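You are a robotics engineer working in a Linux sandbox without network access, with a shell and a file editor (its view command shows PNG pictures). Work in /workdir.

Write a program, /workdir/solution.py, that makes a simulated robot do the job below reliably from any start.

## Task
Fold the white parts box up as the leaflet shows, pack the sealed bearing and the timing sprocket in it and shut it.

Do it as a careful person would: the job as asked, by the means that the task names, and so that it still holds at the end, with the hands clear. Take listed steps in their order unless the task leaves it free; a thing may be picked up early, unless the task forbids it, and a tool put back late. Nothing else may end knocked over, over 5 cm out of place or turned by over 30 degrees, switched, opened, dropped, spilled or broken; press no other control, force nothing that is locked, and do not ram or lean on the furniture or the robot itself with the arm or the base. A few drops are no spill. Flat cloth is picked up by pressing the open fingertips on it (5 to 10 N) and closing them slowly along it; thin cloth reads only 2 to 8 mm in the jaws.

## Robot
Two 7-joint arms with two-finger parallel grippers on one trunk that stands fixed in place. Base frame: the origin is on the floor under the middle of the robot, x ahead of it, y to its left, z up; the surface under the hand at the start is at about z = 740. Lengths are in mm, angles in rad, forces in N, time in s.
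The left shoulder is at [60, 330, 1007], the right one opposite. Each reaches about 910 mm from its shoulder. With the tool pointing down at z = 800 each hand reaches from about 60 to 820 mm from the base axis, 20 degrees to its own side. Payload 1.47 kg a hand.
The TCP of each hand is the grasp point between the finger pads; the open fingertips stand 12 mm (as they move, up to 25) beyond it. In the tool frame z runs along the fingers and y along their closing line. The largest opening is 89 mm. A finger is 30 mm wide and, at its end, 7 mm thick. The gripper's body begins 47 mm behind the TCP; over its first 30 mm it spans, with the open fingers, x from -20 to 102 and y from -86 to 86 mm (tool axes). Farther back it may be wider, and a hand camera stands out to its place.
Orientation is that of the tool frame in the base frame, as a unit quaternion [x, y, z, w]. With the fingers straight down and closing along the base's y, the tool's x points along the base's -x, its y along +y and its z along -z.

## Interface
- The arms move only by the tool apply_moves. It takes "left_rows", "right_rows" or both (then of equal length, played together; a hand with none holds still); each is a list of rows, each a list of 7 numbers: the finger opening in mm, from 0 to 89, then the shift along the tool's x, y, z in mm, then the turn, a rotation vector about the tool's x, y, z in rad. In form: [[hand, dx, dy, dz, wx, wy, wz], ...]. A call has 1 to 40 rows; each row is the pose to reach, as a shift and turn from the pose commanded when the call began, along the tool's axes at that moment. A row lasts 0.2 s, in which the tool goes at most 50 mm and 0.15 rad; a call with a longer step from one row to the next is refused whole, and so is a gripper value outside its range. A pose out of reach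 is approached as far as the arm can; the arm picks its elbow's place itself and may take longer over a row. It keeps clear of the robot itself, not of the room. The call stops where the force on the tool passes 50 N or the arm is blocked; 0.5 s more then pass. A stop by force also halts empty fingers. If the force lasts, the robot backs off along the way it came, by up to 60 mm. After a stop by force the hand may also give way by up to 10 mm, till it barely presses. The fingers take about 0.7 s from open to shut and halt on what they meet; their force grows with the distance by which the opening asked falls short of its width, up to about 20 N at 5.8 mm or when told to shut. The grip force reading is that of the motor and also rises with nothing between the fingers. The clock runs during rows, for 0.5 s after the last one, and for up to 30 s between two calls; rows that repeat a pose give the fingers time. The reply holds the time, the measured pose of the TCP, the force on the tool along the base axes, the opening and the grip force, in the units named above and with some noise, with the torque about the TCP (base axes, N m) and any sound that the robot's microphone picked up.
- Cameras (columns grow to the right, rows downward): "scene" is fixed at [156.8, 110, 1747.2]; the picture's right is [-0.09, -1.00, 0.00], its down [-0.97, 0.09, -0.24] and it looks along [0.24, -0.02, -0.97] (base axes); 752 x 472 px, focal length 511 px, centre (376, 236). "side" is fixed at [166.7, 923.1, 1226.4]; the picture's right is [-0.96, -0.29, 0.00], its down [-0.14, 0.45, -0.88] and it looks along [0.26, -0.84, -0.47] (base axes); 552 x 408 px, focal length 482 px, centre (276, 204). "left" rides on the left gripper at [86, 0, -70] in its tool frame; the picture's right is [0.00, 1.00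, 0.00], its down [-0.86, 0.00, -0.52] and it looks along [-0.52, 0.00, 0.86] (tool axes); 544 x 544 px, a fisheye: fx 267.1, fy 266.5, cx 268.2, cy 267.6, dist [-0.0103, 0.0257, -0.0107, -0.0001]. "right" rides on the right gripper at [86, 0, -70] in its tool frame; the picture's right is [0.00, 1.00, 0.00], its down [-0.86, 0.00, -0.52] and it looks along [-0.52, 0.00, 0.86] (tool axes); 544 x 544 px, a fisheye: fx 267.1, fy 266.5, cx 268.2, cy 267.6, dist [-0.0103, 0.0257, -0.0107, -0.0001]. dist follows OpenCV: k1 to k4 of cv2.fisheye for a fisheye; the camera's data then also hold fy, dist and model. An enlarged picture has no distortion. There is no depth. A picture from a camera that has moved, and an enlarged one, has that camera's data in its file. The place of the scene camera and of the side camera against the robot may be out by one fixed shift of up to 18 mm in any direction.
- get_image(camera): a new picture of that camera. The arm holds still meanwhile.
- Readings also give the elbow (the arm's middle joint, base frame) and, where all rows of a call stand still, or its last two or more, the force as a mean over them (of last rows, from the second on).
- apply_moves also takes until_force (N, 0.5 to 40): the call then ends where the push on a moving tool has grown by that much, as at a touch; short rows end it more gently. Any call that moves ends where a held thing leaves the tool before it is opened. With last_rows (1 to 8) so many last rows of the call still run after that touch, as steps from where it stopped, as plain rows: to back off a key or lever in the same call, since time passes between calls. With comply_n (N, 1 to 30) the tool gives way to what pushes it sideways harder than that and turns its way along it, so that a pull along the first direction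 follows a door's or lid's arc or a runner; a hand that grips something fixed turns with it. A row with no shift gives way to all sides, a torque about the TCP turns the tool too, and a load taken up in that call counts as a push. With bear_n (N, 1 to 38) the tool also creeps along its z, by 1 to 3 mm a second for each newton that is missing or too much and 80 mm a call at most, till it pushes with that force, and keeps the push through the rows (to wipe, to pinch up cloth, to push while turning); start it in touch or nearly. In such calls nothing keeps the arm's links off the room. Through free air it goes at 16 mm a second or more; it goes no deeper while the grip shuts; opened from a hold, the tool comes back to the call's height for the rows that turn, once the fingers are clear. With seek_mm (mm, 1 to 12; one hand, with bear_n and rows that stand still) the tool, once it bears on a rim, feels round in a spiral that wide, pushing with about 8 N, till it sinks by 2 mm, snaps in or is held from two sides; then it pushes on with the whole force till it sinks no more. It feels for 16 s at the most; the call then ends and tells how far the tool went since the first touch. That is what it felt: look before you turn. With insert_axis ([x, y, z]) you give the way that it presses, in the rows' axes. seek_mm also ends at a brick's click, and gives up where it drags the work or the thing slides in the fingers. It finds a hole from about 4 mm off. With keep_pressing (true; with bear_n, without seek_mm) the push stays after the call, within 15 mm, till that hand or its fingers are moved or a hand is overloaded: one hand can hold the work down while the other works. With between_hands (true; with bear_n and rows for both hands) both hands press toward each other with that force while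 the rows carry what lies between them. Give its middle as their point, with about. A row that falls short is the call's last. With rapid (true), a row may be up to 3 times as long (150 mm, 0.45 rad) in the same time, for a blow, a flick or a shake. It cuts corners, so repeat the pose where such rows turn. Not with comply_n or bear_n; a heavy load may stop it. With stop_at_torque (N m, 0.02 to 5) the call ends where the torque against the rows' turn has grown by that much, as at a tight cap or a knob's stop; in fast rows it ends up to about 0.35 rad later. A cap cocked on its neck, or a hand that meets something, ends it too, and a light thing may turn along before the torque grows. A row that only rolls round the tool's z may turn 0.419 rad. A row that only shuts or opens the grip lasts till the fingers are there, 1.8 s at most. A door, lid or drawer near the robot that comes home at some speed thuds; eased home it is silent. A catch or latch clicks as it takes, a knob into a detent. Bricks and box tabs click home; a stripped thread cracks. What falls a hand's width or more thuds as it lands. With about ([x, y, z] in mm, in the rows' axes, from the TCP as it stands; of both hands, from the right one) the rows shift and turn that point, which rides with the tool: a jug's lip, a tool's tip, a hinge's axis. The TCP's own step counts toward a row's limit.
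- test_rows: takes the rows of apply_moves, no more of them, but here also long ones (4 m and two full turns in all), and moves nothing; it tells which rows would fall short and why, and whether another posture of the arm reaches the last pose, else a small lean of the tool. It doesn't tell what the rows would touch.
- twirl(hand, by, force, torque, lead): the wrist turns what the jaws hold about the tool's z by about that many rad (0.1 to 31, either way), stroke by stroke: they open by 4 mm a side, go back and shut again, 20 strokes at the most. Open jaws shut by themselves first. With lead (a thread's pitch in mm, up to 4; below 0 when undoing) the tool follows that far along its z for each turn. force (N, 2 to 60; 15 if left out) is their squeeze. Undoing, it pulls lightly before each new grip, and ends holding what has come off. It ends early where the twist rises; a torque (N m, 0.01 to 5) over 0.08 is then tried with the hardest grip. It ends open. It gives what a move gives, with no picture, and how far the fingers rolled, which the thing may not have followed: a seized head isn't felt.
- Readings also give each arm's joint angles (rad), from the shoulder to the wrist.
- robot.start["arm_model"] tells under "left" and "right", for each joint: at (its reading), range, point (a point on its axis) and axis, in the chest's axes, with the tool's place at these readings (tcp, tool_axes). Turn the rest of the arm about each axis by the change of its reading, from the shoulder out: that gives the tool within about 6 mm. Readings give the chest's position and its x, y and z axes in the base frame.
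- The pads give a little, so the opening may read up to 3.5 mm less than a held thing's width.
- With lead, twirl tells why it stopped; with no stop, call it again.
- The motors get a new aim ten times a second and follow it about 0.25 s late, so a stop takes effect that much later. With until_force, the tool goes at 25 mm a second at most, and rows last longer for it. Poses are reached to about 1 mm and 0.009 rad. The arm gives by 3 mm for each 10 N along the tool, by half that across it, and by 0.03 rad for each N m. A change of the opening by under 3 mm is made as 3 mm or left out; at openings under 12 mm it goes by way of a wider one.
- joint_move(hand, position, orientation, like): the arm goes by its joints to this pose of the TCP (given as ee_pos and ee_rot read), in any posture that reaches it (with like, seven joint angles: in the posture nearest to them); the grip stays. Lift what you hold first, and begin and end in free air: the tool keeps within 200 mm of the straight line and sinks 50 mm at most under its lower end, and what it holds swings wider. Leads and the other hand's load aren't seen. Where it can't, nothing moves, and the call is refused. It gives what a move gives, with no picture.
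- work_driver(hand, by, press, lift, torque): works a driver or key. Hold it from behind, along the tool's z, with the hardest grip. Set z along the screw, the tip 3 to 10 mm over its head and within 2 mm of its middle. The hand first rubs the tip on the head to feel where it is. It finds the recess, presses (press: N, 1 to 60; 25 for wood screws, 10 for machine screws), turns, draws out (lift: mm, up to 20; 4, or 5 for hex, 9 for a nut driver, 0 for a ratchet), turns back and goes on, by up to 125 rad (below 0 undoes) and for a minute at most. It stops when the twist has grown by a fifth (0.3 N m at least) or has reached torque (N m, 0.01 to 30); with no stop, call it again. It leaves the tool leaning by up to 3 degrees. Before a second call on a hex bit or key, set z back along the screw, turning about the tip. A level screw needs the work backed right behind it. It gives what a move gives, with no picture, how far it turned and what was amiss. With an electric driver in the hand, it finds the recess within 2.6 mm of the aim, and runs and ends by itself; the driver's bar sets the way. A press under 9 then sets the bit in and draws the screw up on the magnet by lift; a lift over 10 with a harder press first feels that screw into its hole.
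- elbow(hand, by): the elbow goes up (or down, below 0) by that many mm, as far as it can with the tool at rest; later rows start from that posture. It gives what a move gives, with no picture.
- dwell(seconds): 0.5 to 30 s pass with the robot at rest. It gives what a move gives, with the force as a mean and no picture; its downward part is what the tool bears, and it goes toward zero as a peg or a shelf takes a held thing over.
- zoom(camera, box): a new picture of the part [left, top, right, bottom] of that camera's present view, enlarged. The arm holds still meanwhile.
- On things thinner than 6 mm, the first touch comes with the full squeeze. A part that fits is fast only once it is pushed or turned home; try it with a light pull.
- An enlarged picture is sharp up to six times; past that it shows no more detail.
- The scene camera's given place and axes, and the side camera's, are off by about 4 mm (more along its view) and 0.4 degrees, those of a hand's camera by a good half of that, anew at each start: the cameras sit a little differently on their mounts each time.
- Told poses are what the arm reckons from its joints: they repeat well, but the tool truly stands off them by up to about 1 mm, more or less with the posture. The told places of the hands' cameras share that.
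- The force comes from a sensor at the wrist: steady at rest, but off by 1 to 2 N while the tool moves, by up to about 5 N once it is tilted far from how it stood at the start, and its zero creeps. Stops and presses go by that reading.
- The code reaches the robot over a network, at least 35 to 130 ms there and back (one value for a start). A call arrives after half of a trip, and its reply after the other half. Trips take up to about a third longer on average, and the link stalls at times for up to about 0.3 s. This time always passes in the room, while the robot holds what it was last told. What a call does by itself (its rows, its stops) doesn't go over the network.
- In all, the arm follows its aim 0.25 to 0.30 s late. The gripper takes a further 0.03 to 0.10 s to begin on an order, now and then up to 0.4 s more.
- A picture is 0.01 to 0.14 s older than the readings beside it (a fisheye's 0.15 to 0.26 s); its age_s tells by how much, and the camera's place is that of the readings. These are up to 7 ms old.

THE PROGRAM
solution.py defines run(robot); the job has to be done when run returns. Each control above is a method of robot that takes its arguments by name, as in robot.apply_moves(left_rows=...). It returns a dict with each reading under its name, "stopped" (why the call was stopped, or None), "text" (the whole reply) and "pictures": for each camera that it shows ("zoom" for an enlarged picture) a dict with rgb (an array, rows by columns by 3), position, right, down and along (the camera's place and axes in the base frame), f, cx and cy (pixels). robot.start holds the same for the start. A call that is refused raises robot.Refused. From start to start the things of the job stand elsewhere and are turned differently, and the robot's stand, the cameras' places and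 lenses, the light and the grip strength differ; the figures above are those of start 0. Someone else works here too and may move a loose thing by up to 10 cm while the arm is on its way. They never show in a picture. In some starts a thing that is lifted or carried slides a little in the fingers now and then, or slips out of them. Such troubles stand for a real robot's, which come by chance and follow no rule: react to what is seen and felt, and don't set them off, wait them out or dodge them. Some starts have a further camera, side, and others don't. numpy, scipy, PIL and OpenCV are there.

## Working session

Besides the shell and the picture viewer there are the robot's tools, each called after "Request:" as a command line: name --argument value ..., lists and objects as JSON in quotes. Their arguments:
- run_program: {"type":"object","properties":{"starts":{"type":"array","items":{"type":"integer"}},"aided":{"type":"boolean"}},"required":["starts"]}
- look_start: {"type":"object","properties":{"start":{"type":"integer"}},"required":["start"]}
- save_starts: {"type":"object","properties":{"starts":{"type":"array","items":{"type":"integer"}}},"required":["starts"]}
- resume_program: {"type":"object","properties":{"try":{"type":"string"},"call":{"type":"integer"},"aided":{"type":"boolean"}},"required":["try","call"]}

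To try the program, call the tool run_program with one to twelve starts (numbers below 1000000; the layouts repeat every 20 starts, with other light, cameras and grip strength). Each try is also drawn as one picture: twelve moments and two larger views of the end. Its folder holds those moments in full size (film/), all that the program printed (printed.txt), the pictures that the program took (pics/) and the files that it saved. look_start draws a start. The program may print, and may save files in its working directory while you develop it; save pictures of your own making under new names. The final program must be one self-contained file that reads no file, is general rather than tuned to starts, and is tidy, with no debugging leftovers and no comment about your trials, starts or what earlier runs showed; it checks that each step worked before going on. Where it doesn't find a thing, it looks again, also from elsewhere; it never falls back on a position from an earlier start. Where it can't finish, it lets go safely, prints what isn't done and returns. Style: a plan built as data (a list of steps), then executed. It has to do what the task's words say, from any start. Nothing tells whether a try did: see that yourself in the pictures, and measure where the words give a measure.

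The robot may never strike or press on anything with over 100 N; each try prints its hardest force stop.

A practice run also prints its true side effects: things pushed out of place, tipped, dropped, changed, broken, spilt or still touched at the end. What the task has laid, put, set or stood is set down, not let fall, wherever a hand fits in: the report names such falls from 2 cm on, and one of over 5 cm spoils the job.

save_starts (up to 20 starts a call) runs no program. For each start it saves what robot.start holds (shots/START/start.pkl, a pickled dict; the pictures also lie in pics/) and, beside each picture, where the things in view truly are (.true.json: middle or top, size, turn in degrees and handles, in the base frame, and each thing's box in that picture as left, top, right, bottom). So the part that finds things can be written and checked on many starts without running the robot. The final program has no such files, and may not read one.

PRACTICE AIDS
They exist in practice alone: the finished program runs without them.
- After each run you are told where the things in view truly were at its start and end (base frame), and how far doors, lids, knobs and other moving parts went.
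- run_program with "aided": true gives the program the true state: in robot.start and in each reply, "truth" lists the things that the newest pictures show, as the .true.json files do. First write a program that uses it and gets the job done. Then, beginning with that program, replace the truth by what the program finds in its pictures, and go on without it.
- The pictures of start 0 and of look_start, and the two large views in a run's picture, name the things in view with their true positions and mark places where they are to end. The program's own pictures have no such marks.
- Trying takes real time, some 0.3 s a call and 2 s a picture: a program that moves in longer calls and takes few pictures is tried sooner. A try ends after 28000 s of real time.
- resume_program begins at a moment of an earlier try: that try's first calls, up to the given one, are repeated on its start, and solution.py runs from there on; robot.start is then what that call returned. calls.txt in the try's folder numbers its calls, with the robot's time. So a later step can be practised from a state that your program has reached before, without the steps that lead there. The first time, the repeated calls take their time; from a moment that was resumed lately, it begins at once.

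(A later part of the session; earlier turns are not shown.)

```bash
cd /workdir; cat dev/job.py
```

```text
# ---------------------------------------------------------------- what is known of the scene

SIGN = {"left": 1, "right": -1}
RIGHT_SHOULDER = vec(60, -330)
PARK_Y = {"left": 320.0, "right": -130.0}
PARK_HEIGHT = 246.0
WALLS = 87.0    # how far the box's walls stand from its middle


class Job:
    """The robot, and what it has seen of the box, the parts and the bench."""

    def __init__(self, robot):
        self.rig = Rig(robot)
        self.cameras = {hand: Camera() for hand in HANDS}
        self.box = self.bench = self.spot = None
        self.parts, self.packed = {}, dict.fromkeys(PARTS, False)
        self.attempt, self.trouble, self.tabs_home = 0, None, False

    def views(self, hands=HANDS):
        return [View(self.rig.picture(hand), self.cameras[hand]) for hand in hands]

    def overview(self):
        """Pictures of the whole bench from high up, with the hands turned both ways; from elsewhere at each attempt."""
        views, aside = [], (0, -30, 60, -90)[self.attempt % 4]
        for yaw, x in ((0, 420), (180, 520)):
            self.stand({hand: vec(x + aside, (200 - aside / 2) * sign, TABLE_Z + 280, yaw * sign, 0, 0, 0)
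                        for hand, sign in SIGN.items()})
            views += self.views()
        return views

    def stand(self, poses):
        """Go to upright poses high up, turn there, and come to rest with the elbows up."""
        rig = self.rig
        rig.move({hand: [np.r_[pose[:3], rig.aim[hand][3], 0, 0, pose[6]]] for hand, pose in poses.items()})
        rig.move({hand: [pose] for hand, pose in poses.items()}, rest=2)
        for hand, pose in poses.items():
            if abs(rig.reading[hand + "_joint angles"][2]) > 0.5:
                rig.straighten(hand, pose)
                rig.go(hand, pose, rest=1)

    def parking(self, hand, yaw, gap=0.0):
        """A place from which the hand's camera looks down on its end of the box."""
        x, y = max(self.spot.origin[0], 430) - 86, PARK_Y[hand] + np.clip(self.box.origin[1], -100, 0)
        return vec(x, y, TABLE_Z + PARK_HEIGHT, SIGN[hand] * max(SIGN[hand] * yaw, 12), 0, 0, gap)

    def park(self, yaw=180):
        self.rig.rise(HANDS, 120)
        self.stand({hand: self.parking(hand, yaw * SIGN[hand]) for hand in HANDS})

    def look(self, before, after):
        """Clear the view and measure the box and the parts again."""
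        self.park()
        views = self.views()
        box = track(views, self.box, before, after)
        if box is None:
            views += self.overview()
            box = track(views, self.box, before, after)
            self.park()
        if box is None:
            raise Failed("the box cannot be made out")
        self.box = box
        for name, known in self.parts.items():
            if self.sees(views, name, box.origin[:2], 66) or self.sees(views, name, known, 130):
                self.packed[name] = self.is_stowed(name)

    def place_of(self, name):
        return self.box.local(np.r_[self.parts[name], TABLE_Z])[:2]

    def is_stowed(self, name):
        """Whether the part lies in the box, clear of the lid's wings and flap or else where no finger fits."""
        x, y = abs(self.place_of(name))
        return (x < 50 and y < 20) or (38 < x < WALLS and 38 < y < WALLS)

    def sees(self, views, name, middle, half):
        """Whether the part shows within `half` of `middle`; if so, its place is noted."""
        seen = find_part(views, name, middle, np.broadcast_to(half, 2), self.box, self.bench)
        if seen is not None:
            self.parts[name] = seen
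        return seen is not None

    def reach(self, goals, eyes=None):
        """From the parking places to the goals, one hand after the other, if the box still lies as seen."""
        rig = self.rig
        self.stand({hand: self.parking(hand, goal[3], goal[6]) for hand, goal in goals.items()})
        for hand, goal in goals.items():
            rig.go(hand, changed(goal, z=max(goal[2], TABLE_Z + 110)), rest=2)
        self.confirm(eyes or goals)
        rig.move({hand: [goal] for hand, goal in goals.items()}, speed=150.0, rest=2)
        for hand in goals:
            rig.tare(hand)

    def confirm(self, hands, least=0.52, parts=()):
        """Give up the attempt unless the box still lies as seen, with these parts stowed in it."""
        views = self.views(hands)
        if agreement(views, self.box) < least * (0.58 if self.attempt else 1):
            raise Failed("the box has been moved")
        for name in parts:
            if self.sees(views, name, self.box.origin[:2], 66) and not self.is_stowed(name):
                raise Failed(f"the {name} has been moved")

    def let_go(self):
        """Open what pinches the card and draw each hand back along its fingers, the holding hand last."""
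        rig = self.rig
        for hand in sorted(HANDS, key=lambda hand: rig.force(hand)[2]):
            pose = rig.pose(hand)
            if pose[2] < TABLE_Z + 120:
                with suppress(Failed, rig.robot.Refused):
                    rig.go(hand, pose, speed=40.0)
                    if 1.5 < rig.width(hand) < (62 if pose[2] < TABLE_Z + 45 else 44):
                        rig.grip(hand, max(62, rig.width(hand) + 15))
                    rig.go(hand, shifted(rig.aim[hand], -70 * orientation(pose)[:, 2]), speed=80.0)


# ---------------------------------------------------------------- getting ready

def survey(job):
    """Find the blank, the parts and a free place to work in."""
    if not job.attempt:
        for hand in HANDS:
            job.rig.straighten(hand, vec(420, 200 * SIGN[hand], TABLE_Z + 280, 0, 0, 0, 0))
    views = job.overview()
    box = search(views, Box(480, 60, 0), 240, 60)
    box = refine(views, box, (12, 8, 6, 4, 2.5, 2, 2), calibrate=True)
    if agreement(views, box) < 0.6:
        raise Failed("the blank cannot be made out")
    job.box, job.bench = box, Bench(views, box)
    job.spot = free_spot(job.bench)
    locate_parts(job, views, PARTS)


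def locate_parts(job, views, names):
    for name in names:
        if not job.sees(views, name, (500, -50), (340, 500)):
            raise Failed(f"the {name} cannot be found")


def free_spot(bench):
    """Where the blank lies square to the robot, on the bench, clear of the leaflet and in easy reach."""
    def cost(spot):
        outline = spot.edges()[0]
        crowded = max(0, 50 - bench.read(bench.room, outline).min())
        overhang = max(0, 20 - bench.read(bench.inside, outline).min())
        return 100 * crowded + 10 * overhang + abs(spot.origin[0] - 450)
    return min((Box(x, 0, 0) for x in range(350, 511, 5)), key=cost)


def between(box, goal, share):
    return Box(*(box.numbers() + (goal.numbers() - box.numbers()) * share)[:3])


def leeway(job, points):
    """How far a part's middle at these points is from the blank's way to its spot and the fingers' places there."""
    swept = [between(job.box, job.spot, share).distance(points) for share in np.linspace(0, 1, 9)]
    fingers = [np.linalg.norm((points - job.spot.point(place))[..., :2], axis=-1) - 20
               for place in ((0, -222, 0), (-160, 0, 0), (160, 0, 0))]
    return np.min(swept + fingers, 0)


def out_of_the_way(job, name):
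    return leeway(job, np.r_[job.parts[name], TABLE_Z]) > 42


def move_aside(job, name):
    """Set the part down at the nearest place where it hinders nothing."""
    bench, grid = job.bench, job.bench.grid
    free = (leeway(job, grid) > 65) & (job.spot.local(grid)[..., 1] < -130)
    free &= (bench.read(bench.inside, grid) > 50) & (bench.read(bench.room, grid) > 90)
    free &= abs(np.linalg.norm(grid[..., :2] - RIGHT_SHOULDER, axis=-1) - 430) < 190
    for other in job.parts.keys() - {name}:
        free &= np.linalg.norm(grid[..., :2] - job.parts[other], axis=-1) > 100
    if not free.any():
        raise Failed(f"there is no room for the {name}")
    goal = grid[free][np.linalg.norm(grid[free][:, :2] - job.parts[name], axis=1).argmin()]
    held = pick_up(job, name)
    carry(job, name, [held, np.r_[goal[:2], held[2:]]], 0.0)


def lies_near(job, spot):
    return np.linalg.norm(job.box.origin - spot.origin) < 18 and abs(job.box.yaw - spot.yaw) < 6


def slide_box(job, goal):
    """Press on the card where it lies flat and draw the box along the bench."""
    rig, box = job.rig, job.box
    front = -117 if abs(box.folds["front wall"]) < 8 else -10
    holds = {"right": ((0, front, CARD), -180, (0, -10))}
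    if box.folds["back wall"] < 8:
        holds["left"] = (0, 225, CARD), 180, (0, 10)

    def spots(box):
        return {hand: box.pose(*hold) for hand, hold in holds.items()}
    job.reach({hand: hover(spot) for hand, spot in spots(box).items()})
    press_down(rig, spots(box), 8.0)
    stages = [spots(between(box, goal, share)) for share in np.linspace(0, 1, 21)]
    rig.move({hand: [rig.aim[hand] + stage[hand] - stages[0][hand] for stage in stages] for hand in holds},
             speed=50.0, rest=2)
    lag = {hand: (stages[-1][hand] - rig.pose(hand))[:3] * (1, 1, 0) for hand in holds}
    rig.move({hand: [shifted(rig.aim[hand], lag[hand])] for hand in holds}, speed=30.0, rest=2)
    job.box = goal.folded(box.folds)


def calibrate(job):
    """See the blank with both hands turned both ways, which shows how the cameras sit on them."""
    views = []
    for yaw, shift in ((0, 130), (180, 0)):
        job.stand({hand: shifted(job.parking(hand, yaw * SIGN[hand]), vec(shift, 0, 0)) for hand in HANDS})
        views += job.views()
    job.box = refine(views, job.box, (6, 4, 2.5, 2, 2), calibrate=True)


# ---------------------------------------------------------------- folding

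def fold_side(job, where):
    rig, box, side = job.rig, job.box, SIDES[where]
    crease = Crease(rig, box, "right", 0, (86.5 * side, 0), (side, 0), 52.0)
    hold = box.pose((0, 35, CARD), 270, (0, 28))
    job.reach({"right": crease.ready(), "left": hover(hold)})
    press_down(rig, {"left": hold})
    if box.folds[f"{where} side"] < 15:
        crease.prise(11.0)
    crease.fold_over(151, 8, aside=(0, -25, 0))


def fold_ear(job, where, end):
    """One hand pinches the side wall upright, the other sweeps the ear round."""
    rig, box, side, way = job.rig, job.box, SIDES[where], {"front": -1, "back": 1}[end]
    holder, sweeper = ("left", "right") if end == "front" else ("right", "left")

    def arc(degrees):
        cos, sin = np.cos(np.radians(degrees)), np.sin(np.radians(degrees))
        ear, behind = vec(-side * sin, way * cos, 0), vec(side * cos, way * sin, 0)
        return box.pose(vec(86.5 * side, 88.3 * way, 22) + 38 * ear + behind * (1.5 + abs(behind) @ [FINGER, 10, 0]), 0)
    first = min(-10, box.folds[f"{where} {end} ear"]) - 16
    job.reach({sweeper: changed(arc(first), z=TABLE_Z + 85),
               holder: box.pose((86.5 * side, -42 * way, 28), -270 * way, (0, -20 * way), gap=56)})
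    rig.grip(holder, 0)
    rig.go(sweeper, arc(first), speed=70.0)
    rig.go(sweeper, *map(arc, np.linspace(first + 6, 172, 32)), speed=60.0, rest=2)
    rig.go(sweeper, *map(arc, np.linspace(166, 65, 9)), changed(arc(65), z=TABLE_Z + 85), speed=100.0)
    rig.grip(holder, 56)


def hold_floor(job, goal):
    """The left hand holds the box down by its floor; the right one stands ready at `goal`."""
    hold = job.box.pose((0, 38, CARD), 270, (0, 17))
    job.reach({"right": goal, "left": hover(hold)})
    press_down(job.rig, {"left": hold})
    return hold


def raise_front(job):
    """Stand the front wall up and crease the inner wall in over the ears."""
    rig, box = job.rig, job.box
    crease = Crease(rig, box, "right", -270, (0, -91.5), (0, -1), 107.8)
    hold_floor(job, crease.ready())
    if box.folds["front wall"] < 12:
        crease.prise(6.0, upto=42, sag=3.0)
    else:
        rig.go("right", crease.pose(100, 25), crease.pose(75, 55), speed=60.0)
    up = (60, 72), (40, 80), (15, 88), (0, 92), (-12, 90), (26, 90), (30, 75)
    over = (14, 80), (0, 81), (-10, 78), (-17, 72), (-22, 64), (-24, 57)    # no sliding, which would push the ears in
    rig.go("right", *(crease.pose(*point) for point in up + over), speed=40.0, rest=2)
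    PEEK(job, 'top')
    flat = box.pose((0, -80, 53), -270, (0, 8))     # the tabs reach their slots only if the upper crease is well set
    rig.bear({"right": (flat, crease.push(-1, 26))}, within=4.0)
    PEEK(job, 'flat')
    if crease.where()[1] > 56.5:
        raise Failed("the wall's top does not lie flat")
    rig.go("right", crease.pose(-25, 61), crease.pose(-72, 60), speed=40.0, rest=2)
    PEEK(job, 'over')
    rig.go("right", *(box.pose(on_inner_wall(90, roll, 40) + (0, FINGER, -3), -270) for roll in (105, 120, 135)),
           speed=30.0, rest=2)
    PEEK(job, 'hook')
    rig.go("right", *(crease.pose(*point) for point in ((-72, 50), (-60, 70), (-30, 100), (0, 110))), speed=50.0)


def roll_front(job):
    """With one finger on either side, turn the inner wall down and squeeze it against the front wall."""
    rig, box = job.rig, job.box

    def upright(tip, lean):
        """The upper fingertip on the inner wall, while the lower one holds the front wall square."""
        return from_front(box, tip, lean, (tip[1] + 93.5) / np.cos(np.radians(lean)))

    def astride(z, lean, gap, span):
        return box.pose((0, -93 + span / 2, z), -180, (0, -lean), gap)

    def follow(*poses):
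        for pose in poses:
            for _ in range(3):
                try:
                    rig.go("right", pose, speed=30.0, rest=3)
                    break
                except Slipped:     # the springy wall gives way between the jaws
                    press_down(rig, {"left": hold})
            PEEK(job, 'roll')
    start, *rising = (from_front(box, vec(0, y, z), 40, 33) for y, z in ((-152, 48), (-110, 56), (-68, 61)))
    hold = hold_floor(job, start)
    follow(*rising)
    follow(*(upright(on_inner_wall(90, roll, 36), (180 - roll) / 2) for roll in (115, 135, 150)))
    follow(astride(18, 3, 30, 30))
    if rig.width("right") > 40:
        raise Failed("the inner wall has jammed between the jaws")
    for _ in range(5):
        gap = rig.width("right")
        follow(astride(6, 0, gap + 2, gap), astride(6, 9, 0, gap - 8))
        if rig.width("right") < 18:
            break
        follow(astride(12, 9, 0, gap - 8))
    else:
        raise Failed("the inner wall does not come down")
    follow(astride(5, 0, 0, 11), astride(5, 0, 14, 12), astride(15, 0, 14, 12), astride(15, 0, 0, 11),
           astride(4, 0, 0, 11))
    rig.go("right", rig.pose("right"), speed=30.0)
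    rig.grip("right", 40)
    rig.go("right", changed(rig.aim["right"], z=TABLE_Z + 105), speed=80.0)
    press_tabs(job)


def press_tabs(job):
    rig, top = job.rig, job.box.pose((0, -88, 56), -270)
    rig.go("right", changed(top, z=TABLE_Z + 105), hover(top), rest=2)
    rig.tare("right")
    PEEK(job, 'above')
    for force in (8, 16, 25, 34):
        rig.bear({"right": (changed(top, z=min(top[2], rig.pose("right")[2])), UP * force)})
        PEEK(job, 'pressed')
    job.tabs_home = rig.clicks >= 2 or (rig.force("right")[2] > 18 and 52 < rig.pose("right")[2] - TABLE_Z < 57)
    rig.rise(["right"], 110)


def fold_back(job):
    """Hold the back wall down, swing the tray up square to it, and let it back."""
    rig, box = job.rig, job.box
    crease = Crease(rig, box, "right", -270, (0, 91.5), (0, -1), 184.5)
    hold = box.pose((0, 122, CARD), 270, (0, 25))
    job.reach({"right": crease.ready(), "left": hover(hold)})
    press_down(rig, {"left": hold})
    crease.prise(6.0, upto=42)
    crease.swing((42, 50, 62, 76, 90, 76, 62, 48, 36), 6.0)
    rig.go("right", crease.pose(168, 80), crease.pose(192, 70), speed=40.0)
    PEEK(job, 'clear')
    ease_off(rig, "left", 25)


def fold_wing(job, where):
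    rig, box, side = job.rig, job.box, SIDES[where]
    crease = Crease(rig, box, "left", 0, (82 * side, 236), (side, 0), 44.3)
    hold = box.pose((-48 * side, 220, CARD), -270, (0, -24))
    job.reach({"left": crease.ready(), "right": hover(hold)})
    press_down(rig, {"right": hold})
    if box.folds[f"{where} wing"] < 15:
        crease.prise({"near": 13.0, "far": 11.0}[where])
    crease.fold_over(173, 2, aside=(0, 20, 0))
    rig.rise(["left"], 150)
    ease_off(rig, "right", 70)


def fold_flap(job):
    """The flap is left short of square: its spring is what keeps the lid shut."""
    rig, box = job.rig, job.box
    crease = Crease(rig, box, "left", 270, (0, 316), (0, 1), 43.5)
    hold = box.pose((0, 200, CARD), -270, (0, -10))
    job.reach({"left": crease.ready(), "right": hover(hold)})
    press_down(rig, {"right": hold})
    if box.folds["flap"] < 15:
        crease.prise(11.0)
    crease.fold_over(112, 0)
    rig.rise(["left"], 190)
    ease_off(rig, "right", 60)


def crease_lid(job):
    """Get under the lid's end, hold the back wall down, and stand the lid up."""
    rig, box = job.rig, job.box

    def lift(speed, *angles):
        rig.go("left", *(from_behind(box, on_back(158, 0, angle)) for angle in angles), speed=speed)
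    hold, outside = box.pose((0, 116, CARD), -270, (0, -14)), from_behind(box, vec(0, 356, 13))
    job.reach({"right": hover(hold, 25), "left": outside})
    lift(80.0, 5)
    PEEK(job, 'under')
    press_down(rig, {"right": hold})
    PEEK(job, 'held')
    lift(110.0, *range(10, 86, 5))
    PEEK(job, 'up')
    lift(120.0, *range(80, 19, -5))
    PEEK(job, 'down')
    ease_off(rig, "right", 25)
    PEEK(job, 'eased')
    rig.go("left", outside)


# ---------------------------------------------------------------- packing and shutting

LOOKOUT = vec(40, 0, 62)    # where the fingertips stand, from a part, for the hand's camera to see it whole


def grasp_frame(job, name):
    """The part's place, turned so that the hand reaches it and the open fingers keep clear of other things."""
    middle, side = job.parts[name], np.sign(abs(job.place_of(name)).max() - WALLS)

    def clearance(yaw):
        frame = Frame(*middle, yaw)
        fingers = frame.point([(x, y, 0) for x in (-FINGER, 0, FINGER) for y in (-45, 45)])
        others = [np.linalg.norm(fingers[:, :2] - job.parts[other], axis=1).min() - 25
                  for other in job.parts.keys() - {name}]
        reach = 230 - abs(np.linalg.norm(frame.point(LOOKOUT)[:2] - RIGHT_SHOULDER) - 470)
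        walls = side * (np.abs(job.box.local(fingers)[:, :2]).max(1) - WALLS) - 21
        return min(30, reach, *others, *walls)
    heading = np.degrees(np.arctan2(*(middle - RIGHT_SHOULDER)[::-1]))
    return Frame(*middle, max(min(0, heading - 20) - np.arange(0, 255, 15), key=clearance))


def sight(job, name):
    """Bring the right hand's camera close over the part, and tell whether it shows there."""
    rig = job.rig
    job.stand({hand: job.parking(hand, 0 if hand == "right" else 180) for hand in HANDS})
    rig.go("right", grasp_frame(job, name).pose(LOOKOUT + UP * 50, 0))
    for _ in range(3):
        known = job.parts[name]
        rig.go("right", grasp_frame(job, name).pose(LOOKOUT, 0), rest=2)
        if not job.sees(job.views(["right"]), name, known, 110):
            break
        LOG('seen', name, known, job.parts[name], SCORES[name])
        if np.linalg.norm(job.parts[name] - known) < 15:
            return True
    rig.rise(["right"], 120)
    return False


def pick_up(job, name):
    """Grip the part from above, and tell the pose in which it would be lifted a little."""
    rig = job.rig
    if not sight(job, name):
        locate_parts(job, job.overview(), [name])
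        if not sight(job, name):
            raise Failed(f"the {name} is not where it was seen")
    frame = grasp_frame(job, name)
    level, gap = (CARD, 64) if abs(job.place_of(name)).max() < WALLS else (0, 76)
    rig.go("right", frame.pose((0, 0, 62), 0, gap=gap), rest=2)
    rig.go("right", frame.pose((0, 0, level + 3), 0, gap=gap), speed=60.0, rest=2)
    job.confirm(["left"])
    rig.grip("right", 40, rest=4)
    if not is_holding(rig):
        rig.grip("right", gap)
        raise Failed(f"the jaws did not get the {name}")
    return frame.pose((0, 0, level + 28), 0, gap=40)


def is_holding(rig):
    return 44 < rig.width("right") < 56


def set_down(job, name, way, level):
    """Lift the part to the way's first pose, follow the way, and lower it till the surface at `level` takes it."""
    rig = job.rig
    rig.go("right", way[0], speed=60.0)
    rig.go("right", *way[1:], speed=120.0, rest=2)
    if not is_holding(rig):
        raise Failed(f"the {name} slipped out of the jaws")
    rig.tare("right")
    for z in (18, 14, 10, 7, 4.5, 2):
        rig.go("right", changed(way[-1], z=TABLE_Z + level + z), speed=60.0 if z == 18 else 20.0, rest=2)
        if rig.force("right")[2] > 2.5:
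            break
    PEEK(job, 'low')
    LOG('set', z, rig.force('right'), rig.width('right'))
    rig.grip("right", 64, rest=3)
    job.parts[name] = way[-1][:2]


def carry(job, name, way, level):
    """Set the part down at the way's end or, if that fails with the part still held, back where it was."""
    try:
        set_down(job, name, way, level)
    except Failed:
        if is_holding(job.rig):
            set_down(job, name, [changed(pose, z=TABLE_Z + 90) for pose in (job.rig.aim["right"], way[0])], 0.0)
        raise


def pack(job, name):
    """Carry the part low to the box and just over its wall, or move it to its place within the box."""
    box = job.box
    other, = (job.parts[other] for other in job.parts.keys() - {name})
    slot = max((vec(x, 0) for x in (-35, 35, -44, 44)),
               key=lambda slot: min(66, np.linalg.norm(box.point((*slot, 0))[:2] - other)))
    held = pick_up(job, name)

    def at(place, z):
        return box.pose((*place, z), -180 * (held[3] < -90), gap=held[6])
    start = job.place_of(name)
    near = start * 150 / abs(start).max()
    if abs(start).max() < WALLS:
        way = [np.r_[at(slot, 31)[:3], held[3:]]]
    else:
        way = [np.r_[at(near, 28)[:3], held[3:]], at(near, 28), at(near, 68), at(np.clip(near, -40, 40), 68)]
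    carry(job, name, [held, *way, at(slot, 31)], CARD)


def on_lid(box, lid, gap=56):
    """The right hand's upper fingertip on the lid's end, the lower one in front of the flap."""
    return from_front(box, on_back(153, 88, lid), 20, gap)


def on_flap(box, lid, flap):
    """The right hand's lower fingertip on the flap, the upper one just over the lid."""
    return from_front(box, on_back(20, 88, lid, flap), 45, 30, finger=-1)


def bring_lid_over(job):
    """The left hand pushes the lid over, leaves it to the right one, and goes to back the box."""
    rig, box = job.rig, job.box
    wall, lid = box.folds["back wall"], box.folds["lid"]
    stop = box.pose((0, -96.4, 38), -180, (0, -58))
    job.reach({"right": shifted(stop, box.axes @ (0, -12, 0))}, eyes=["left"])
    job.confirm(["left"], 0.75, PARTS)
    rig.go("left", *(from_behind(box, vec(0, 280, z)) for z in (110, 40)), speed=150.0, rest=2)
    rig.tare("left")
    rig.move({"right": [stop], "left": [from_behind(box, on_back(25, wall - 10, lid - 10))]}, speed=80.0)
    rig.go("left", *(from_behind(box, on_back(25, *folds)) for folds in np.linspace((wall, lid), (75, 55), 4)),
           from_behind(box, on_back(25, 87, 58), 45), from_behind(box, on_back(60, 87, 66), 30), speed=40.0, rest=2)
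    PEEK(job, 'over')
    clear = box.axes @ (0, -40, 0)
    rig.go("right", shifted(stop, clear), shifted(on_flap(box, 58, 55), clear), on_flap(box, 58, 55), speed=80.0)
    rig.go("right", on_flap(box, 70, 62), speed=30.0, rest=2)
    PEEK(job, 'flap')
    rig.go("left", from_behind(box, on_back(60, 87, 40), 30), from_behind(box, vec(0, 112, 85)),
           from_behind(box, vec(0, 108, 40)), speed=80.0)
    rig.go("left", from_behind(box, on_back(40, 88)), speed=30.0, rest=2)


def tuck_flap(job, lid):
    """Steer the flap in behind the front wall, further in if it lands on the wall's top."""
    rig, box = job.rig, job.box
    rig.go("right", on_flap(box, lid, 80), on_flap(box, lid, 112), speed=30.0, rest=2)
    PEEK(job, 'aimed')
    for flap in (112, 120):
        rig.go("right", on_flap(box, 76, flap), on_flap(box, 82, flap - 5), speed=30.0, rest=2)
        PEEK(job, 'in')
        if rig.force("right")[2] < 6:
            return rig.go("right", on_lid(box, 83, 30), on_lid(box, 84), speed=12.0, rest=2)
    raise Failed("the flap does not go in")


def shut_lid(job):
    """Go on from wherever the lid stands: open, with its flap on the front wall, or with its flap in."""
    rig, box = job.rig, job.box
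    lid = total(job, "back wall", "lid") - 88
    if lid < 72:
        bring_lid_over(job)
    else:
        job.reach({"right": on_lid(box, 70) if lid > 82 else shifted(on_flap(box, lid, 80), box.axes @ (0, -15, 0)),
                   "left": from_behind(box, vec(0, 125, 40))})
        rig.go("left", from_behind(box, on_back(40, 88)), speed=30.0)
    if lid <= 82:
        tuck_flap(job, max(lid, 72))
    PEEK(job, 'handed')
    for angle in (86, 88, 90, 93):
        rig.go("right", on_lid(box, angle), speed=30.0, rest=2)
        if rig.force("right")[2] > 15:
            raise Failed("something keeps the lid from shutting")
    rig.wait(8)
    PEEK(job, 'pressed')
    rig.go("right", on_lid(box, 80), speed=30.0)
    rig.go("left", shifted(rig.aim["left"], box.axes @ (0, 30, 0)), speed=30.0)


# ---------------------------------------------------------------- the plan

@dataclass
class Step:
    what: str
    act: Callable
    args: tuple = ()
    done: Callable = None                       # the check; without one, the action checks itself
    folds: dict = field(default_factory=dict)   # how the panels should stand afterwards
    needs: tuple = ()                           # earlier steps that must still hold


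def total(job, *names):
    return sum(job.box.folds[name] for name in names)


def panel_step(name, act, args, rest, least, needs, also=()):
    return Step(f"fold the {name}", act, args, lambda job: total(job, name) >= least, {name: rest, **dict(also)}, needs)


def slide_step(what, y, needs=()):
    def goal(job):
        return Box(job.spot.origin[0], y, 0)
    return Step(what, lambda job: slide_box(job, goal(job)), done=lambda job: lies_near(job, goal(job)), needs=needs)


CLEAR = tuple(Step(f"move the {name} out of the way", move_aside, (name,), partial(out_of_the_way, name=name))
              for name in PARTS)
AT_SPOT = (*CLEAR, slide_step("slide the blank to a free place", 0.0, CLEAR))
LID_AT_HAND = (slide_step("slide the lid within easy reach", -100.0),)
PACKED = tuple(Step(f"pack the {name}", pack, (name,), lambda job, name=name: job.packed[name]) for name in PARTS)

PLAN = [
    Step("find the blank and the parts", survey),
    *AT_SPOT,
    Step("calibrate the cameras", calibrate),
    *(panel_step(f"{where} side", fold_side, (where,), 85, 76, AT_SPOT,
                 {f"{where} front ear": -11, f"{where} back ear": -11}) for where in SIDES),
    *(panel_step(f"{where} {end} ear", fold_ear, (where, end), 90, 72, AT_SPOT)
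      for end in ("front", "back") for where in SIDES),
    Step("raise the front wall", raise_front, (),
         lambda job: total(job, "front wall") > 35 and total(job, "front wall", "wall top", "inner wall") > 90,
         {"front wall": 51, "wall top": 48, "inner wall": 18}, AT_SPOT),
    Step("roll the inner wall down till its tabs click", roll_front, (),
         lambda job: job.tabs_home and total(job, "front wall") > 78 and total(job, "wall top", "inner wall") > 150,
         {"front wall": 89.5, "wall top": 88, "inner wall": 91, "near side": 89, "far side": 89}, AT_SPOT),
    *LID_AT_HAND,
    panel_step("back wall", fold_back, (), 25, 9, LID_AT_HAND),
    *(panel_step(f"{where} wing", fold_wing, (where,), 98, 89, LID_AT_HAND) for where in SIDES),
    panel_step("flap", fold_flap, (), 58, 45, LID_AT_HAND),
    Step("crease the lid", crease_lid, (), lambda job: total(job, "lid") > 25,
         {"back wall": 25, "lid": 34}, LID_AT_HAND),
    *PACKED,
    Step("shut the lid", shut_lid, (),
         lambda job: total(job, "back wall") > 81 and total(job, "back wall", "lid") > 176,
         {"back wall": 88, "lid": 93, "flap": 86}, PACKED),
]
ATTEMPTS = 5


def tried(job, action, *args):
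    """Whether the action ran to its end; if it did not, the hands let go."""
    try:
        action(*args)
    except (Failed, job.rig.robot.Refused) as trouble:
        LOG('TROUBLE', trouble)
        job.trouble = trouble
        job.let_go()
        return False
    return True


def carry_out(job, step):
    """Act, look, and act again till the step's check holds."""
    before = job.box.folds if job.box else {}
    for attempt in range(ATTEMPTS + 1):
        if step.done and step.done(job):
            return
        if attempt == ATTEMPTS:
            raise Failed(job.trouble)
        for need in step.needs:
            carry_out(job, need)
        job.attempt, job.trouble = attempt, "its check does not hold"
        if tried(job, step.act, job, *step.args) and not step.done:
            return
        if job.spot and not any(tried(job, job.look, before, step.folds) for _ in range(2)):
            raise Failed(job.trouble)


def run(robot):
    job = Job(robot)
    for index, step in enumerate(PLAN):
        try:
            LOG('STEP', step.what)
            carry_out(job, step)
        except Failed as trouble:
            print(f"Could not {step.what}: {trouble}.")
            print("Not done:", "; ".join(left.what for left in PLAN[index:]))
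            return
    print("The box is folded, packed and shut.")
```

```bash
cd /workdir/dev; ls; ./lg 090_start80 'roll the inner' 'END' 200 | head -90
```

```text
core.py
dbg.py
ed.py
eyes.py
job.py
lg
lgg
lib.py
mk
mkfinal
mock.py
model.py
mont.py
old
ops.py
rect.py
rg
rl.py
stat.py
tr.py
tt.py
vlib.py
x1.py
x2.py
x3.py
x4.py
x5.py
x6.py
x7.py
x8.py
x9.py
== roll the inner wall down till its tabs click t=632 call=358
 confirm 0.92 moved 0.9
 bear [-6. 3.4 8.6]
 bear [-4.5 4.8 4.6]
 bear [-4.7 2.7 4.2]
 roll | L [-0.1 38.7 7.1] F[4.3 -2.6 21.9] w0 R [-0.4 -122.7 45.7] F[-0.9 -1.1 0.8] w33 |
 roll | L [-0.2 38.8 7.1] F[4.3 -2.4 22.2] w0 R [-0.7 -81.2 50.6] F[-0.3 -2.1 -0.2] w33 |
 roll | L [-0.3 38.9 7. ] F[2.3 -1.6 23.1] w0 R [0.5 -71.3 28.6] F[0.4 -0.7 2.9] w49 |
 roll | L [-0.4 38.9 7. ] F[2.4 -1.6 23.1] w0 R [0.1 -74.2 23.4] F[-0.5 0.1 3. ] w38 |
 roll | L [-0.4 38.9 7. ] F[2.4 -2. 23. ] w0 R [-0.2 -77.7 21.3] F[-0.5 0.1 3.7] w30 |
 roll | L [-0.4 38.9 7. ] F[2.2 -1.5 23.2] w0 R [0.1 -77.7 19.1] F[-0.8 -1.7 2.2] w30 |
 roll | L [-0.4 38.9 7. ] F[1.9 -1.6 23.3] w0 R [-0.5 -77.1 6.1] F[-0.8 2.3 0.7] w30 |
 roll | L [-0.7 38.8 6.9] F[2.2 -1.6 23. ] w0 R [-0.5 -82.8 6.6] F[-1.8 -2.7 0.5] w18 |
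 roll | L [-0.8 39. 7.4] F[1.1 -0.9 24.5] w0 R [-1. -83.5 8.9] F[0.7 -2.8 -6.7] w16 |
 MSG stopped in row 3 (left hand): the force on the tool passed its limit at 50 N (the readings are from after the stop); the commanded pose is now the measured one
 FAIL right [-0.6 -83.3 8.6] [450.5 -77.3 748.6 -178.6 0.2 -5. 18.4] [0.1 0.4 -0.8] [1. 0.3 -0.4 2.3 0.4 0.5 0.2]
TROUBLE roll the inner wall down till its tabs click : a move was cut short (stopped in row 3 (left hand): the force on the tool passed its limit at 50 N (the readings are from after the stop); the co
 true [447.3 0.1 1.1] F=51 T=57 I=53 b[72.5 -270.6 9. ] s[-183.8 -180.6 10. ] tilt 0
 seen [447.4 0.5 1.1] F=48 T=45 I=52 W+=1 agree 0.86
 VISION ERR [0. 0.4 -0. ] {'T': -12}
 parts b[71.1 -271.3] s[-186.1 -182.8] []
 confirm 0.80 moved 0.3
 bear [-6.1 4.6 7.3]
 bear [-3.2 3.3 4. ]
 roll | L [-0.5 37.7 7.1] F[3. -3.1 22.2] w0 R [-0.2 -123.7 44.6] F[-0.2 -0.2 -0.1] w33 |
 roll | L [-0.6 37.8 7.1] F[2.6 -2.7 22.4] w0 R [-0.2 -81.9 50.6] F[0.7 -2.9 -0.2] w33 |
 roll | L [-0.7 37.9 7.1] F[2.5 -2.8 22.4] w0 R [0.1 -72.7 27.2] F[-1. 0.3 0.3] w50 |
 roll | L [-0.8 37.9 7.1] F[2.6 -2.6 22.3] w0 R [-0.1 -76.1 21.9] F[-0.3 0.2 0.5] w37 |
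 roll | L [-0.8 38. 7.1] F[2.5 -2.7 22.5] w0 R [-0.7 -79.5 18.4] F[-1.2 1.5 -0.6] w29 |
 roll | L [-0.9 38. 7.1] F[2.4 -2.5 22.8] w0 R [-0.1 -78.7 17.5] F[-0.1 -0.4 -0.7] w30 |
 roll | L [-1. 38. 7.1] F[2.3 -2.4 22.6] w0 R [-0. -78.9 6. ] F[-0.3 1. -0.7] w32 |
 roll | L [-1.1 38.4 7.2] F[2.1 -1.3 23.2] w0 R [-0.5 -85.6 5.7] F[-2.1 -2.1 -0.5] w14 |
 roll | L [-1.1 38.4 7.2] F[2. -1.9 23.2] w0 R [-0.5 -87.7 5.2] F[-2. 1.4 -0.3] w9 |
 roll | L [-1.1 38.4 7.2] F[2.4 -1.8 22.8] w0 R [-0.4 -87.5 4.7] F[-0.8 -0.7 -0.4] w14 |
 roll | L [-1.2 38.4 7.2] F[2.1 -1.4 23.2] w0 R [-0.1 -87.8 14.5] F[-0.5 -0.6 -0.4] w14 |
 roll | L [-1.2 38.4 7.2] F[2.1 -1.6 23.2] w0 R [-0.3 -87.8 14.5] F[-0.2 -0.8 -0.8] w10 |
 roll | L [-1.1 38.5 7.2] F[2.9 -1.8 22.4] w0 R [-0.2 -87.7 14.3] F[-9.7 -6.8 26.3] w10 |
 above | L [-1.3 38.5 7.2] F[2. -1.4 23. ] w0 R [-0.5 -88.5 65.7] F[0. 0. 0.] w0 |
 MSG heard: click, click
 bear [-0.3 0. 3.7]
 bear [0.1 0.8 1.4]
 pressed | L [-1.3 38.5 7.2] F[2. -1.4 23.2] w0 R [-1.5 -89.7 55.7] F[-0.1 -0.8 6.6] w0 |
 bear [-1.8 -0.2 6.6]
 bear [-2.1 -0.7 4.9]
 bear [-0.6 -0.8 2.4]
 pressed | L [-1.4 38.5 7.2] F[1.9 -1.6 23. ] w0 R [-1.5 -89.7 55.4] F[0.6 0.8 13.6] w0 |
 bear [-3. -0.6 12.2]
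 bear [-3.6 -1.1 8. ]
 bear [-3.5 -2.7 6. ]
 pressed | L [-1.4 38.5 7.2] F[2. -1.6 23. ] w0 R [-1.6 -89.6 55. ] F[3.5 2.6 19. ] w0 |
 bear [-5.2 -2.4 17.4]
 bear [-5.9 -2.7 12.3]
 bear [-5.8 -2.7 7.9]
 pressed | L [-1.5 38.5 7.2] F[1.8 -1.6 23.2] w0 R [-1.7 -89.6 54.7] F[5.8 2.6 26.1] w0 |
 true [445.3 1.4 1.1] F=89 T=88 I=92 b[74.4 -271.9 9. ] s[-181.9 -181.9 10. ] tilt 0
 seen [444.6 0.8 1.1] F=89 T=88 I=91 W-=1 W+=1 agree 0.97
 parts b[73.5 -271.4] s[-184.4 -182.1] []
END t= 762.1
```

```bash
cd /workdir/dev; cat core.py; cat ops.py
```

```text
"""Fold the white parts box, pack the sealed bearing and the timing sprocket, and shut it."""

from contextlib import suppress
from dataclasses import dataclass, field
from functools import partial
from typing import Callable

import cv2
import numpy as np
from scipy.spatial.transform import Rotation

HANDS = ("left", "right")
UP = np.array([0.0, 0.0, 1.0])
DOWN = np.diag([-1.0, 1.0, -1.0])
TABLE_Z = 740.0
TIP = np.array([0.0, 0.0, 24.0])    # end of the shut fingers, in the tool frame
FINGER = 15.0                       # half the width of a finger
JOINT_STIFFNESS = np.array([550.0, 500.0, 550.0, 1000.0, 600.0, 500.0, 300.0])  # N m / rad


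class Failed(Exception):
    """A step did not do what it should."""


class Slipped(Failed):
    """What the jaws held has left them."""


def vec(*values):
    return np.array(values, float)


def rot_z(degrees):
    return Rotation.from_euler("z", degrees, degrees=True).as_matrix()


# A pose is seven numbers: the end of the shut fingers (x, y, z), the hand's yaw (unwrapped,
# degrees), how far the wrist leans toward +x and +y (degrees), and the opening of the jaws.

def orientation(pose):
    lean = Rotation.from_rotvec([-pose[5], pose[4], 0.0], degrees=True).as_matrix()
    return lean @ rot_z(pose[3]) @ DOWN


def tcp_of(pose):
    return pose[:3] - orientation(pose) @ TIP


def shifted(pose, by):
    return np.r_[pose[:3] + by, pose[3:]]


def changed(pose, z=None, gap=None):
    pose = pose.copy()
    if z is not None:
        pose[2] = z
    if gap is not None:
        pose[6] = gap
    return pose


def finger_rise(gap):
    """How much shorter the fingers are at this opening than when shut."""
    return 54.3 - np.sqrt(55.0 ** 2 - (gap / 2 - 9.0) ** 2)


class Arm:
    """Kinematics of one arm, from the robot's own description of it."""

    def __init__(self, start, hand):
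        model = start["arm_model"][hand]
        axes, origin = np.array(start["chest axes"]).T, np.array(start["chest position"])
        self.zero = np.array(model["at"])
        self.points = np.array(model["point"]) @ axes.T + origin
        self.axes = np.array(model["axis"]) @ axes.T
        self.tcp = axes @ model["tcp"] + origin
        self.tool = Rotation.from_matrix(axes @ np.array(model["tool_axes"]).T).as_matrix()

    def forward(self, joints):
        """Fingertip, orientation and the fingertip's Jacobian at these joint angles."""
        turn, shift, points, axes = np.eye(3), np.zeros(3), [], []
        steps = Rotation.from_rotvec(self.axes * (joints - self.zero)[:, None]).as_matrix()
        for step, point, axis in zip(steps, self.points, self.axes):
            points.append(turn @ point + shift)
            axes.append(turn @ axis)
            shift = shift + turn @ (point - step @ point)
            turn = turn @ step
        tip = turn @ (self.tcp + self.tool @ TIP) + shift
        return tip, turn @ self.tool, np.vstack([np.cross(axes, tip - points).T, np.transpose(axes)])

    def upright_posture(self, pose):
        """Joint angles for the pose with the elbow straight above the arm's line."""
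        joints = vec(0.2, 0.0, 0.0, 2.0, 0.0, 1.2, np.radians(abs(pose[3])) - 2.9)
        free, scale = [0, 1, 3, 4, 5, 6], vec(1, 1, 1, 300, 300, 300)
        for _ in range(40):
            tip, turn, jacobian = self.forward(joints)
            error = np.r_[pose[:3] - tip, Rotation.from_matrix(orientation(pose) @ turn.T).as_rotvec()]
            step = np.linalg.lstsq(jacobian[:, free] * scale[:, None], error * scale, rcond=None)[0]
            joints[free] += np.clip(step, -0.3, 0.3)
        return joints


class Rig:
    """Both arms: moves through poses and keeps track of what they were told."""

    def __init__(self, robot):
        self.robot, self.reading, self.clicks = robot, robot.start, 0
        self.arms = {hand: Arm(robot.start, hand) for hand in HANDS}
        self.zero = {hand: np.zeros(3) for hand in HANDS}
        self.aim = {hand: vec(0, 0, 0, 0, 0, 0, min(89.0, robot.start[hand + "_width"])) for hand in HANDS}
        for hand in HANDS:
            self.aim[hand] = self.pose(hand)

    def note(self, reply):
        if "left_ee_pos" in reply:
            self.reading = reply
        self.clicks += sum(line.count("click") for line in reply["text"].splitlines() if line.startswith("heard"))
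        return reply

    def picture(self, hand):
        return self.note(self.robot.get_image(camera=hand))["pictures"][hand]

    def wait(self, seconds):
        if seconds:
            self.note(self.robot.dwell(seconds=seconds))

    def pose(self, hand):
        """The measured pose, with the opening that was asked for."""
        turn = Rotation.from_quat(self.reading[hand + "_ee_rot"]).as_matrix()
        back = -turn[:, 2]
        lean = back[:2] * np.degrees(np.arctan2(np.hypot(*back[:2]), back[2])) / max(np.hypot(*back[:2]), 1e-9)
        flat = orientation(vec(0, 0, 0, 0, *lean)).T @ turn
        yaw, told = -np.degrees(np.arctan2(flat[1, 0], flat[0, 0])), self.aim[hand]
        yaw += 360 * np.round((told[3] - yaw) / 360)
        return np.r_[self.reading[hand + "_ee_pos"] + turn @ TIP, yaw, lean, told[6]]

    def width(self, hand):
        return self.reading[hand + "_width"]

    def force(self, hand):
        return np.array(self.reading[hand + "_contact_force"]) - self.zero[hand]

    def tare(self, hand):
        self.zero[hand] = np.array(self.reading[hand + "_contact_force"])

    def give(self, hand, force):
        """How far the fingertips yield to this force."""
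        jacobian = self.arms[hand].forward(np.array(self.reading[hand + "_joint angles"]))[2][:3]
        return jacobian @ (jacobian.T @ force / JOINT_STIFFNESS) / 1000

    def steps(self, hand, way, speed):
        """The way cut into poses that lie one row apart."""
        poses = [self.aim[hand]]
        for goal in way:
            last = poses[-1]
            only_rolls = not np.any(np.r_[(goal - last)[:3], goal[4:6], last[4:6]])
            turn = abs(goal[3] - last[3]) / (2.5 if only_rolls else 1) + np.hypot(*(goal - last)[4:6])
            far = max(np.linalg.norm(goal[:3] - last[:3]), np.linalg.norm(tcp_of(goal) - tcp_of(last)))
            count = max(1, int(np.ceil(max(far / (0.2 * speed), turn / 7.5) - 1e-6)))
            poses += list(np.linspace(last, goal, count + 1)[1:])
        return poses[1:]

    def rows(self, hand, poses):
        origin, axes = tcp_of(self.aim[hand]), orientation(self.aim[hand]).T
        return [[float(pose[6]), *(axes @ (tcp_of(pose) - origin)).tolist(),
                 *Rotation.from_matrix(axes @ orientation(pose)).as_rotvec().tolist()] for pose in poses]

    def move(self, ways, speed=200.0, rest=0):
        """Move each hand through its list of poses, then stand for `rest` rows."""
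        steps = {hand: self.steps(hand, way, speed) for hand, way in ways.items()}
        count = max(map(len, steps.values())) + rest
        for poses in steps.values():
            poses += [poses[-1]] * (count - len(poses))
        first = 0
        while first < count:
            size = 40
            for hand, poses in steps.items():
                turned = [abs(pose[3] - self.aim[hand][3]) > 150 for pose in poses[first:first + 40]]
                size = min(size, turned.index(True) if any(turned) else 40)
            parts = {hand: poses[first:first + size] for hand, poses in steps.items()}
            reply = self.note(self.robot.apply_moves(**{hand + "_rows": self.rows(hand, part)
                                                        for hand, part in parts.items()}))
            for hand, part in parts.items():
                self.aim[hand] = part[-1]
            self.check(reply, parts)
            first += size

    def check(self, reply, hands):
        """Give up the move if it was stopped or fell short."""
        short = [hand for hand in hands if np.linalg.norm(self.pose(hand)[:3] - self.aim[hand][:3])
                 > 5 + 1.5 * np.linalg.norm(self.force(hand))
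                 or abs(self.pose(hand)[3] - self.aim[hand][3]) > 6]
        if reply["stopped"] or short:
            for hand in HANDS if reply["stopped"] else short:
                self.aim[hand] = self.pose(hand)
            why = reply["stopped"] or "out of reach"
            raise (Slipped if "left the tool" in why else Failed)(f"a move was cut short ({why})")

    def go(self, hand, *way, **options):
        self.move({hand: list(way)}, **options)

    def grip(self, hand, gap, rest=5):
        self.go(hand, changed(self.aim[hand], gap=gap), rest=rest)

    def rise(self, hands, height):
        """Take the load off without dragging anything, then go straight up to this height over the bench."""
        self.move({hand: [shifted(self.pose(hand), UP * 4)] for hand in hands}, speed=40.0)
        self.move({hand: [changed(self.aim[hand], z=max(self.aim[hand][2], TABLE_Z + height))] for hand in hands})

    def straighten(self, hand, pose):
        """Go to a pose high in free air with the elbow upright."""
        self.note(self.robot.joint_move(
            hand=hand, position=tcp_of(pose).tolist(), like=self.arms[hand].upright_posture(pose).tolist(),
            orientation=Rotation.from_matrix(orientation(pose)).as_quat().tolist()))
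        self.aim[hand] = changed(pose, gap=self.aim[hand][6])

    def bear(self, wants, speed=20.0, tries=3, within=1.5):
        """Lean on things: each hand goes to its pose and on until it feels its force."""
        aims = {hand: shifted(pose, -self.give(hand, force)) for hand, (pose, force) in wants.items()}
        for _ in range(tries):
            self.move({hand: [aim] for hand, aim in aims.items()}, speed=speed, rest=2)
            misses = {hand: force - self.force(hand) for hand, (_, force) in wants.items()}
            worst = max(np.abs(miss).max() for miss in misses.values())
            LOG('bear', *misses.values())
            if worst < within:
                break
            aims = {hand: shifted(aims[hand], -self.give(hand, miss)) for hand, miss in misses.items()}
        return worst


class Frame:
    """The blank's own axes: origin on the table under the middle of its floor, y toward the lid."""

    def __init__(self, x, y, yaw):
        self.origin, self.yaw, self.axes = vec(x, y, TABLE_Z), yaw, rot_z(yaw)

    def point(self, local):
        return self.origin + np.asarray(local, float) @ self.axes.T

    def local(self, point):
        return (np.asarray(point)[..., :3] - self.origin) @ self.axes

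    def pose(self, local, yaw, lean=(0, 0), gap=0.0):
        return np.r_[self.point(local), yaw + self.yaw, self.axes[:2, :2] @ lean, gap]



# ---------------------------------------------------------------- touching the card

MOST_GIVE = 32.0    # an arm that is kept much farther than this from its aim counts as blocked


def lowest_corner(pose):
    """How far the lowest corner of the shut fingers lies under the middle of their end."""
    return np.abs(orientation(pose)[2, :2]) @ [FINGER, 4.6]


def hover(pose, height=10.0):
    return shifted(pose, UP * (height + lowest_corner(pose)))


def press_down(rig, spots, force=26.0):
    """From just above its spot, each hand presses straight down on the card."""
    rig.move({hand: [hover(spot, -2.5)] for hand, spot in spots.items()}, speed=25.0, rest=2)
    force = min(force, *(MOST_GIVE / np.linalg.norm(rig.give(hand, UP)) for hand in spots))
    wants = {hand: (changed(hover(spot, 0), z=rig.pose(hand)[2]), UP * force) for hand, spot in spots.items()}
    if rig.bear(wants, speed=30.0, within=0.12 * force + 1) > 0.4 * force + 1:
        raise Failed("the card is not where the hand presses")


def ease_off(rig, hand, height):
    """Rise slowly from the card, so that what the hand has tipped up settles gently."""
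    rig.go(hand, rig.pose(hand), shifted(rig.pose(hand), UP * height), speed=40.0)


class Crease:
    """A hinge line on the bench, and a shut hand that works on its panel with its narrow side."""

    def __init__(self, rig, box, hand, yaw, at, out, length):
        self.rig, self.box, self.hand, self.yaw = rig, box, hand, yaw
        self.at, self.out, self.length = vec(*at, 0), vec(*out, 0), length
        self.bench = 0.0    # the height at which this hand has felt the bench

    def pose(self, away, z, force=(0, 0)):
        """The finger's leading edge so far from the hinge and so high, when it bears `force`."""
        pose = self.box.pose(self.at + self.out * (away + FINGER) + UP * z, self.yaw)
        return shifted(pose, -self.rig.give(self.hand, self.push(*force)))

    def ready(self):
        return self.pose(self.length + 6, 8)

    def push(self, outward, upward):
        return self.box.axes @ self.out * outward + UP * upward

    def where(self):
        offset = self.box.local(self.rig.pose(self.hand)) - self.at
        return offset @ self.out - FINGER, offset[2]

    def felt(self):
        force = self.rig.force(self.hand) @ self.box.axes
        return force @ self.out, force[2]

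    def touch(self):
        """Feel for the bench, then for the card's edge just above it, and tell where that is."""
        self.rig.go(self.hand, *(self.pose(self.length + 7, z) for z in np.linspace(2.4, -1.8, 7)), speed=25.0, rest=2)
        self.bench = self.where()[1] if self.felt()[1] > 0.9 else 0.3    # none is felt beyond its rim
        LOG('bench', self.bench, np.array(self.felt()))
        if self.bench > 2.0:
            raise Failed("the finger stands on the card instead of beside it")
        z = self.bench + 1
        for away in self.length + vec(5, 2, -1.5, -3.5, -5.5, -7.5, -9.5):
            self.rig.go(self.hand, self.pose(away, z), speed=15.0, rest=2)
            outward, upward = self.felt()
            LOG('feel', away - self.length, z, np.array(self.where()), np.array(self.felt()))
            if outward > 1.3 + 1.5 * max(0, upward):
                return self.where()[0]
            z += np.clip(self.bench + 1 - self.where()[1], -1, 0.5)
        raise Failed("the card's edge is not where it was seen")

    def bite(self, edge, force):
        """With the fingertips down on the bench, push against the card's edge, and tell where it is."""
        self.rig.go(self.hand, self.pose(edge + 1.5, self.where()[1]), self.pose(edge + 1.5, self.bench - 1),
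                    self.pose(edge - 2.5, self.bench - 1), speed=10.0, rest=2)
        LOG('seat', np.array(self.where()), np.array(self.felt()))
        self.rig.bear({self.hand: (self.pose(*self.where()), self.push(force, 2.0))}, speed=8.0, within=1.2)
        LOG('bite', np.array(self.where()), np.array(self.felt()))
        return self.where()[0]

    def prise(self, force, upto=46, sag=0.0):
        """Lift the panel's edge off the bench by friction, far enough for the crease to set."""
        rig, hand, length = self.rig, self.hand, self.length

        def arc(degrees):
            cos, sin = np.cos(np.radians(degrees)), np.sin(np.radians(degrees))
            reach = length - sag * min(1, degrees / 20) ** 2 - 4 * (degrees / upto) ** 2
            return shifted(start, self.push(reach * cos - length, reach * sin + min(2, degrees / 2)))
        for more in (1.0, 1.15, 1.3):
            edge = self.touch()
            LOG('touch', np.array(self.where()), np.array(self.felt()))
            edge = self.bite(edge, 0.75 * force * more)
            rig.go(hand, shifted(rig.aim[hand], UP * 5), speed=3.0)
            rig.go(hand, self.pose(edge + 2.5, 4), speed=10.0)
            edge = self.bite(edge + 0.5, force * more)
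            start = rig.aim[hand]
            angles = np.r_[np.degrees(np.arange(1, 11) / length), np.linspace(630 / length, upto, 20)]
            rig.go(hand, *map(arc, angles), speed=30.0, rest=2)
            LOG('prise', edge - length, np.array(self.where()), np.array(self.felt()))
            if self.felt()[0] > 2.0:
                self.at += self.out * (edge + 1 - length)
                return
            rig.go(hand, self.pose(length + 6, self.where()[1]), self.ready(), speed=50.0)
        raise Failed("the card's edge slid off the finger")

    def swing(self, angles, force):
        """Carry a prised edge through these angles by friction, bearing on it with an even force."""
        def arc(degrees):
            cos, sin = np.cos(np.radians(degrees)), np.sin(np.radians(degrees))
            return self.pose(reach * cos + sin, 1.5 + reach * sin - cos, (force * cos, force * sin))
        away, z = self.where()
        reach = np.hypot(away, z - 1.5)
        for last, angle in zip(angles, angles[1:]):
            self.rig.go(self.hand, *map(arc, np.linspace(last, angle, 4)[1:]), speed=50.0, rest=2)
            borne = np.dot(self.felt(), (np.cos(np.radians(angle)), np.sin(np.radians(angle))))
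            LOG('swing', angle, reach, borne, np.array(self.where()), np.array(self.felt()))
            if borne < 1.0:
                raise Failed("the card's edge slid off the finger")
            reach += 0.2 * (borne - force)

    def fold_over(self, degrees, hold, aside=(0, 0, 0), force=4.5):
        """Get behind the raised panel, push it over, keep it there for a while and ease it back."""
        rig, hand, length = self.rig, self.hand, self.length

        def arc(degrees):
            cos, sin = np.cos(np.radians(degrees)), np.sin(np.radians(degrees))
            bear = force * sin, -force * cos * (degrees > 90)
            if degrees <= 90:
                return self.pose(length * cos + 1.5 * sin, max(3.5, 1.5 + length * sin - 13), bear)
            return self.pose((length - 13) * cos + 1.5 * sin, 1.5 + (length - 13) * sin - 1.5 * cos, bear)
        rig.go(hand, self.pose(length + 3, self.where()[1]), self.pose(length + 3, 3.5), speed=50.0)
        self.at += aside
        rig.go(hand, *map(arc, np.linspace(20, degrees, 24)), speed=50.0, rest=2)
        LOG('over', degrees, np.array(self.where()), np.array(self.felt()))
        rig.wait(hold)
        rig.go(hand, *map(arc, np.linspace(degrees, 0.45 * degrees - 10, 9)), speed=80.0)


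def forward(degrees):
    """The direction of a front panel that is folded this far in all, in the box's axes."""
    return vec(0, -np.cos(np.radians(degrees)), np.sin(np.radians(degrees)))


def backward(degrees):
    """The same for a back panel."""
    return forward(180 - degrees)


def on_inner_wall(wall, roll, reach):
    """A point of the inner wall's outer face; `roll` is the sum of the two folds at the wall's top."""
    return (vec(0, -91.5, 1.5) + 51.1 * forward(wall) + 6.9 * forward(wall + 0.58 * roll)
            + reach * forward(wall + roll) - 1.5 * forward(wall + roll + 90))


def on_back(reach, *folds):
    """A point of the outer face of the back wall, the lid or the flap, given the folds up to it."""
    angles = np.cumsum(folds)
    hinge = sum((length * backward(angle) for length, angle in zip((51.1, 173.4), angles[:-1])), vec(0, 91.5, 1.5))
    return hinge + reach * backward(angles[-1]) + 1.5 * backward(angles[-1] - 90)


def from_behind(box, point, lean=50):
    """The left hand, leaning back, with the leading edge of its fingertips at this point."""
    return box.pose(point + 4.6 * backward(-lean), 180, (0, lean))


def from_front(box, point, lean, gap, finger=1):
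    """The right hand, leaning to the front, with its upper (1) or lower (-1) fingertip at this point."""
    middle = point - finger * gap / 2 * backward(lean) + finger_rise(gap) * backward(lean - 90)
    return box.pose(middle, -180, (0, -lean), gap)
```

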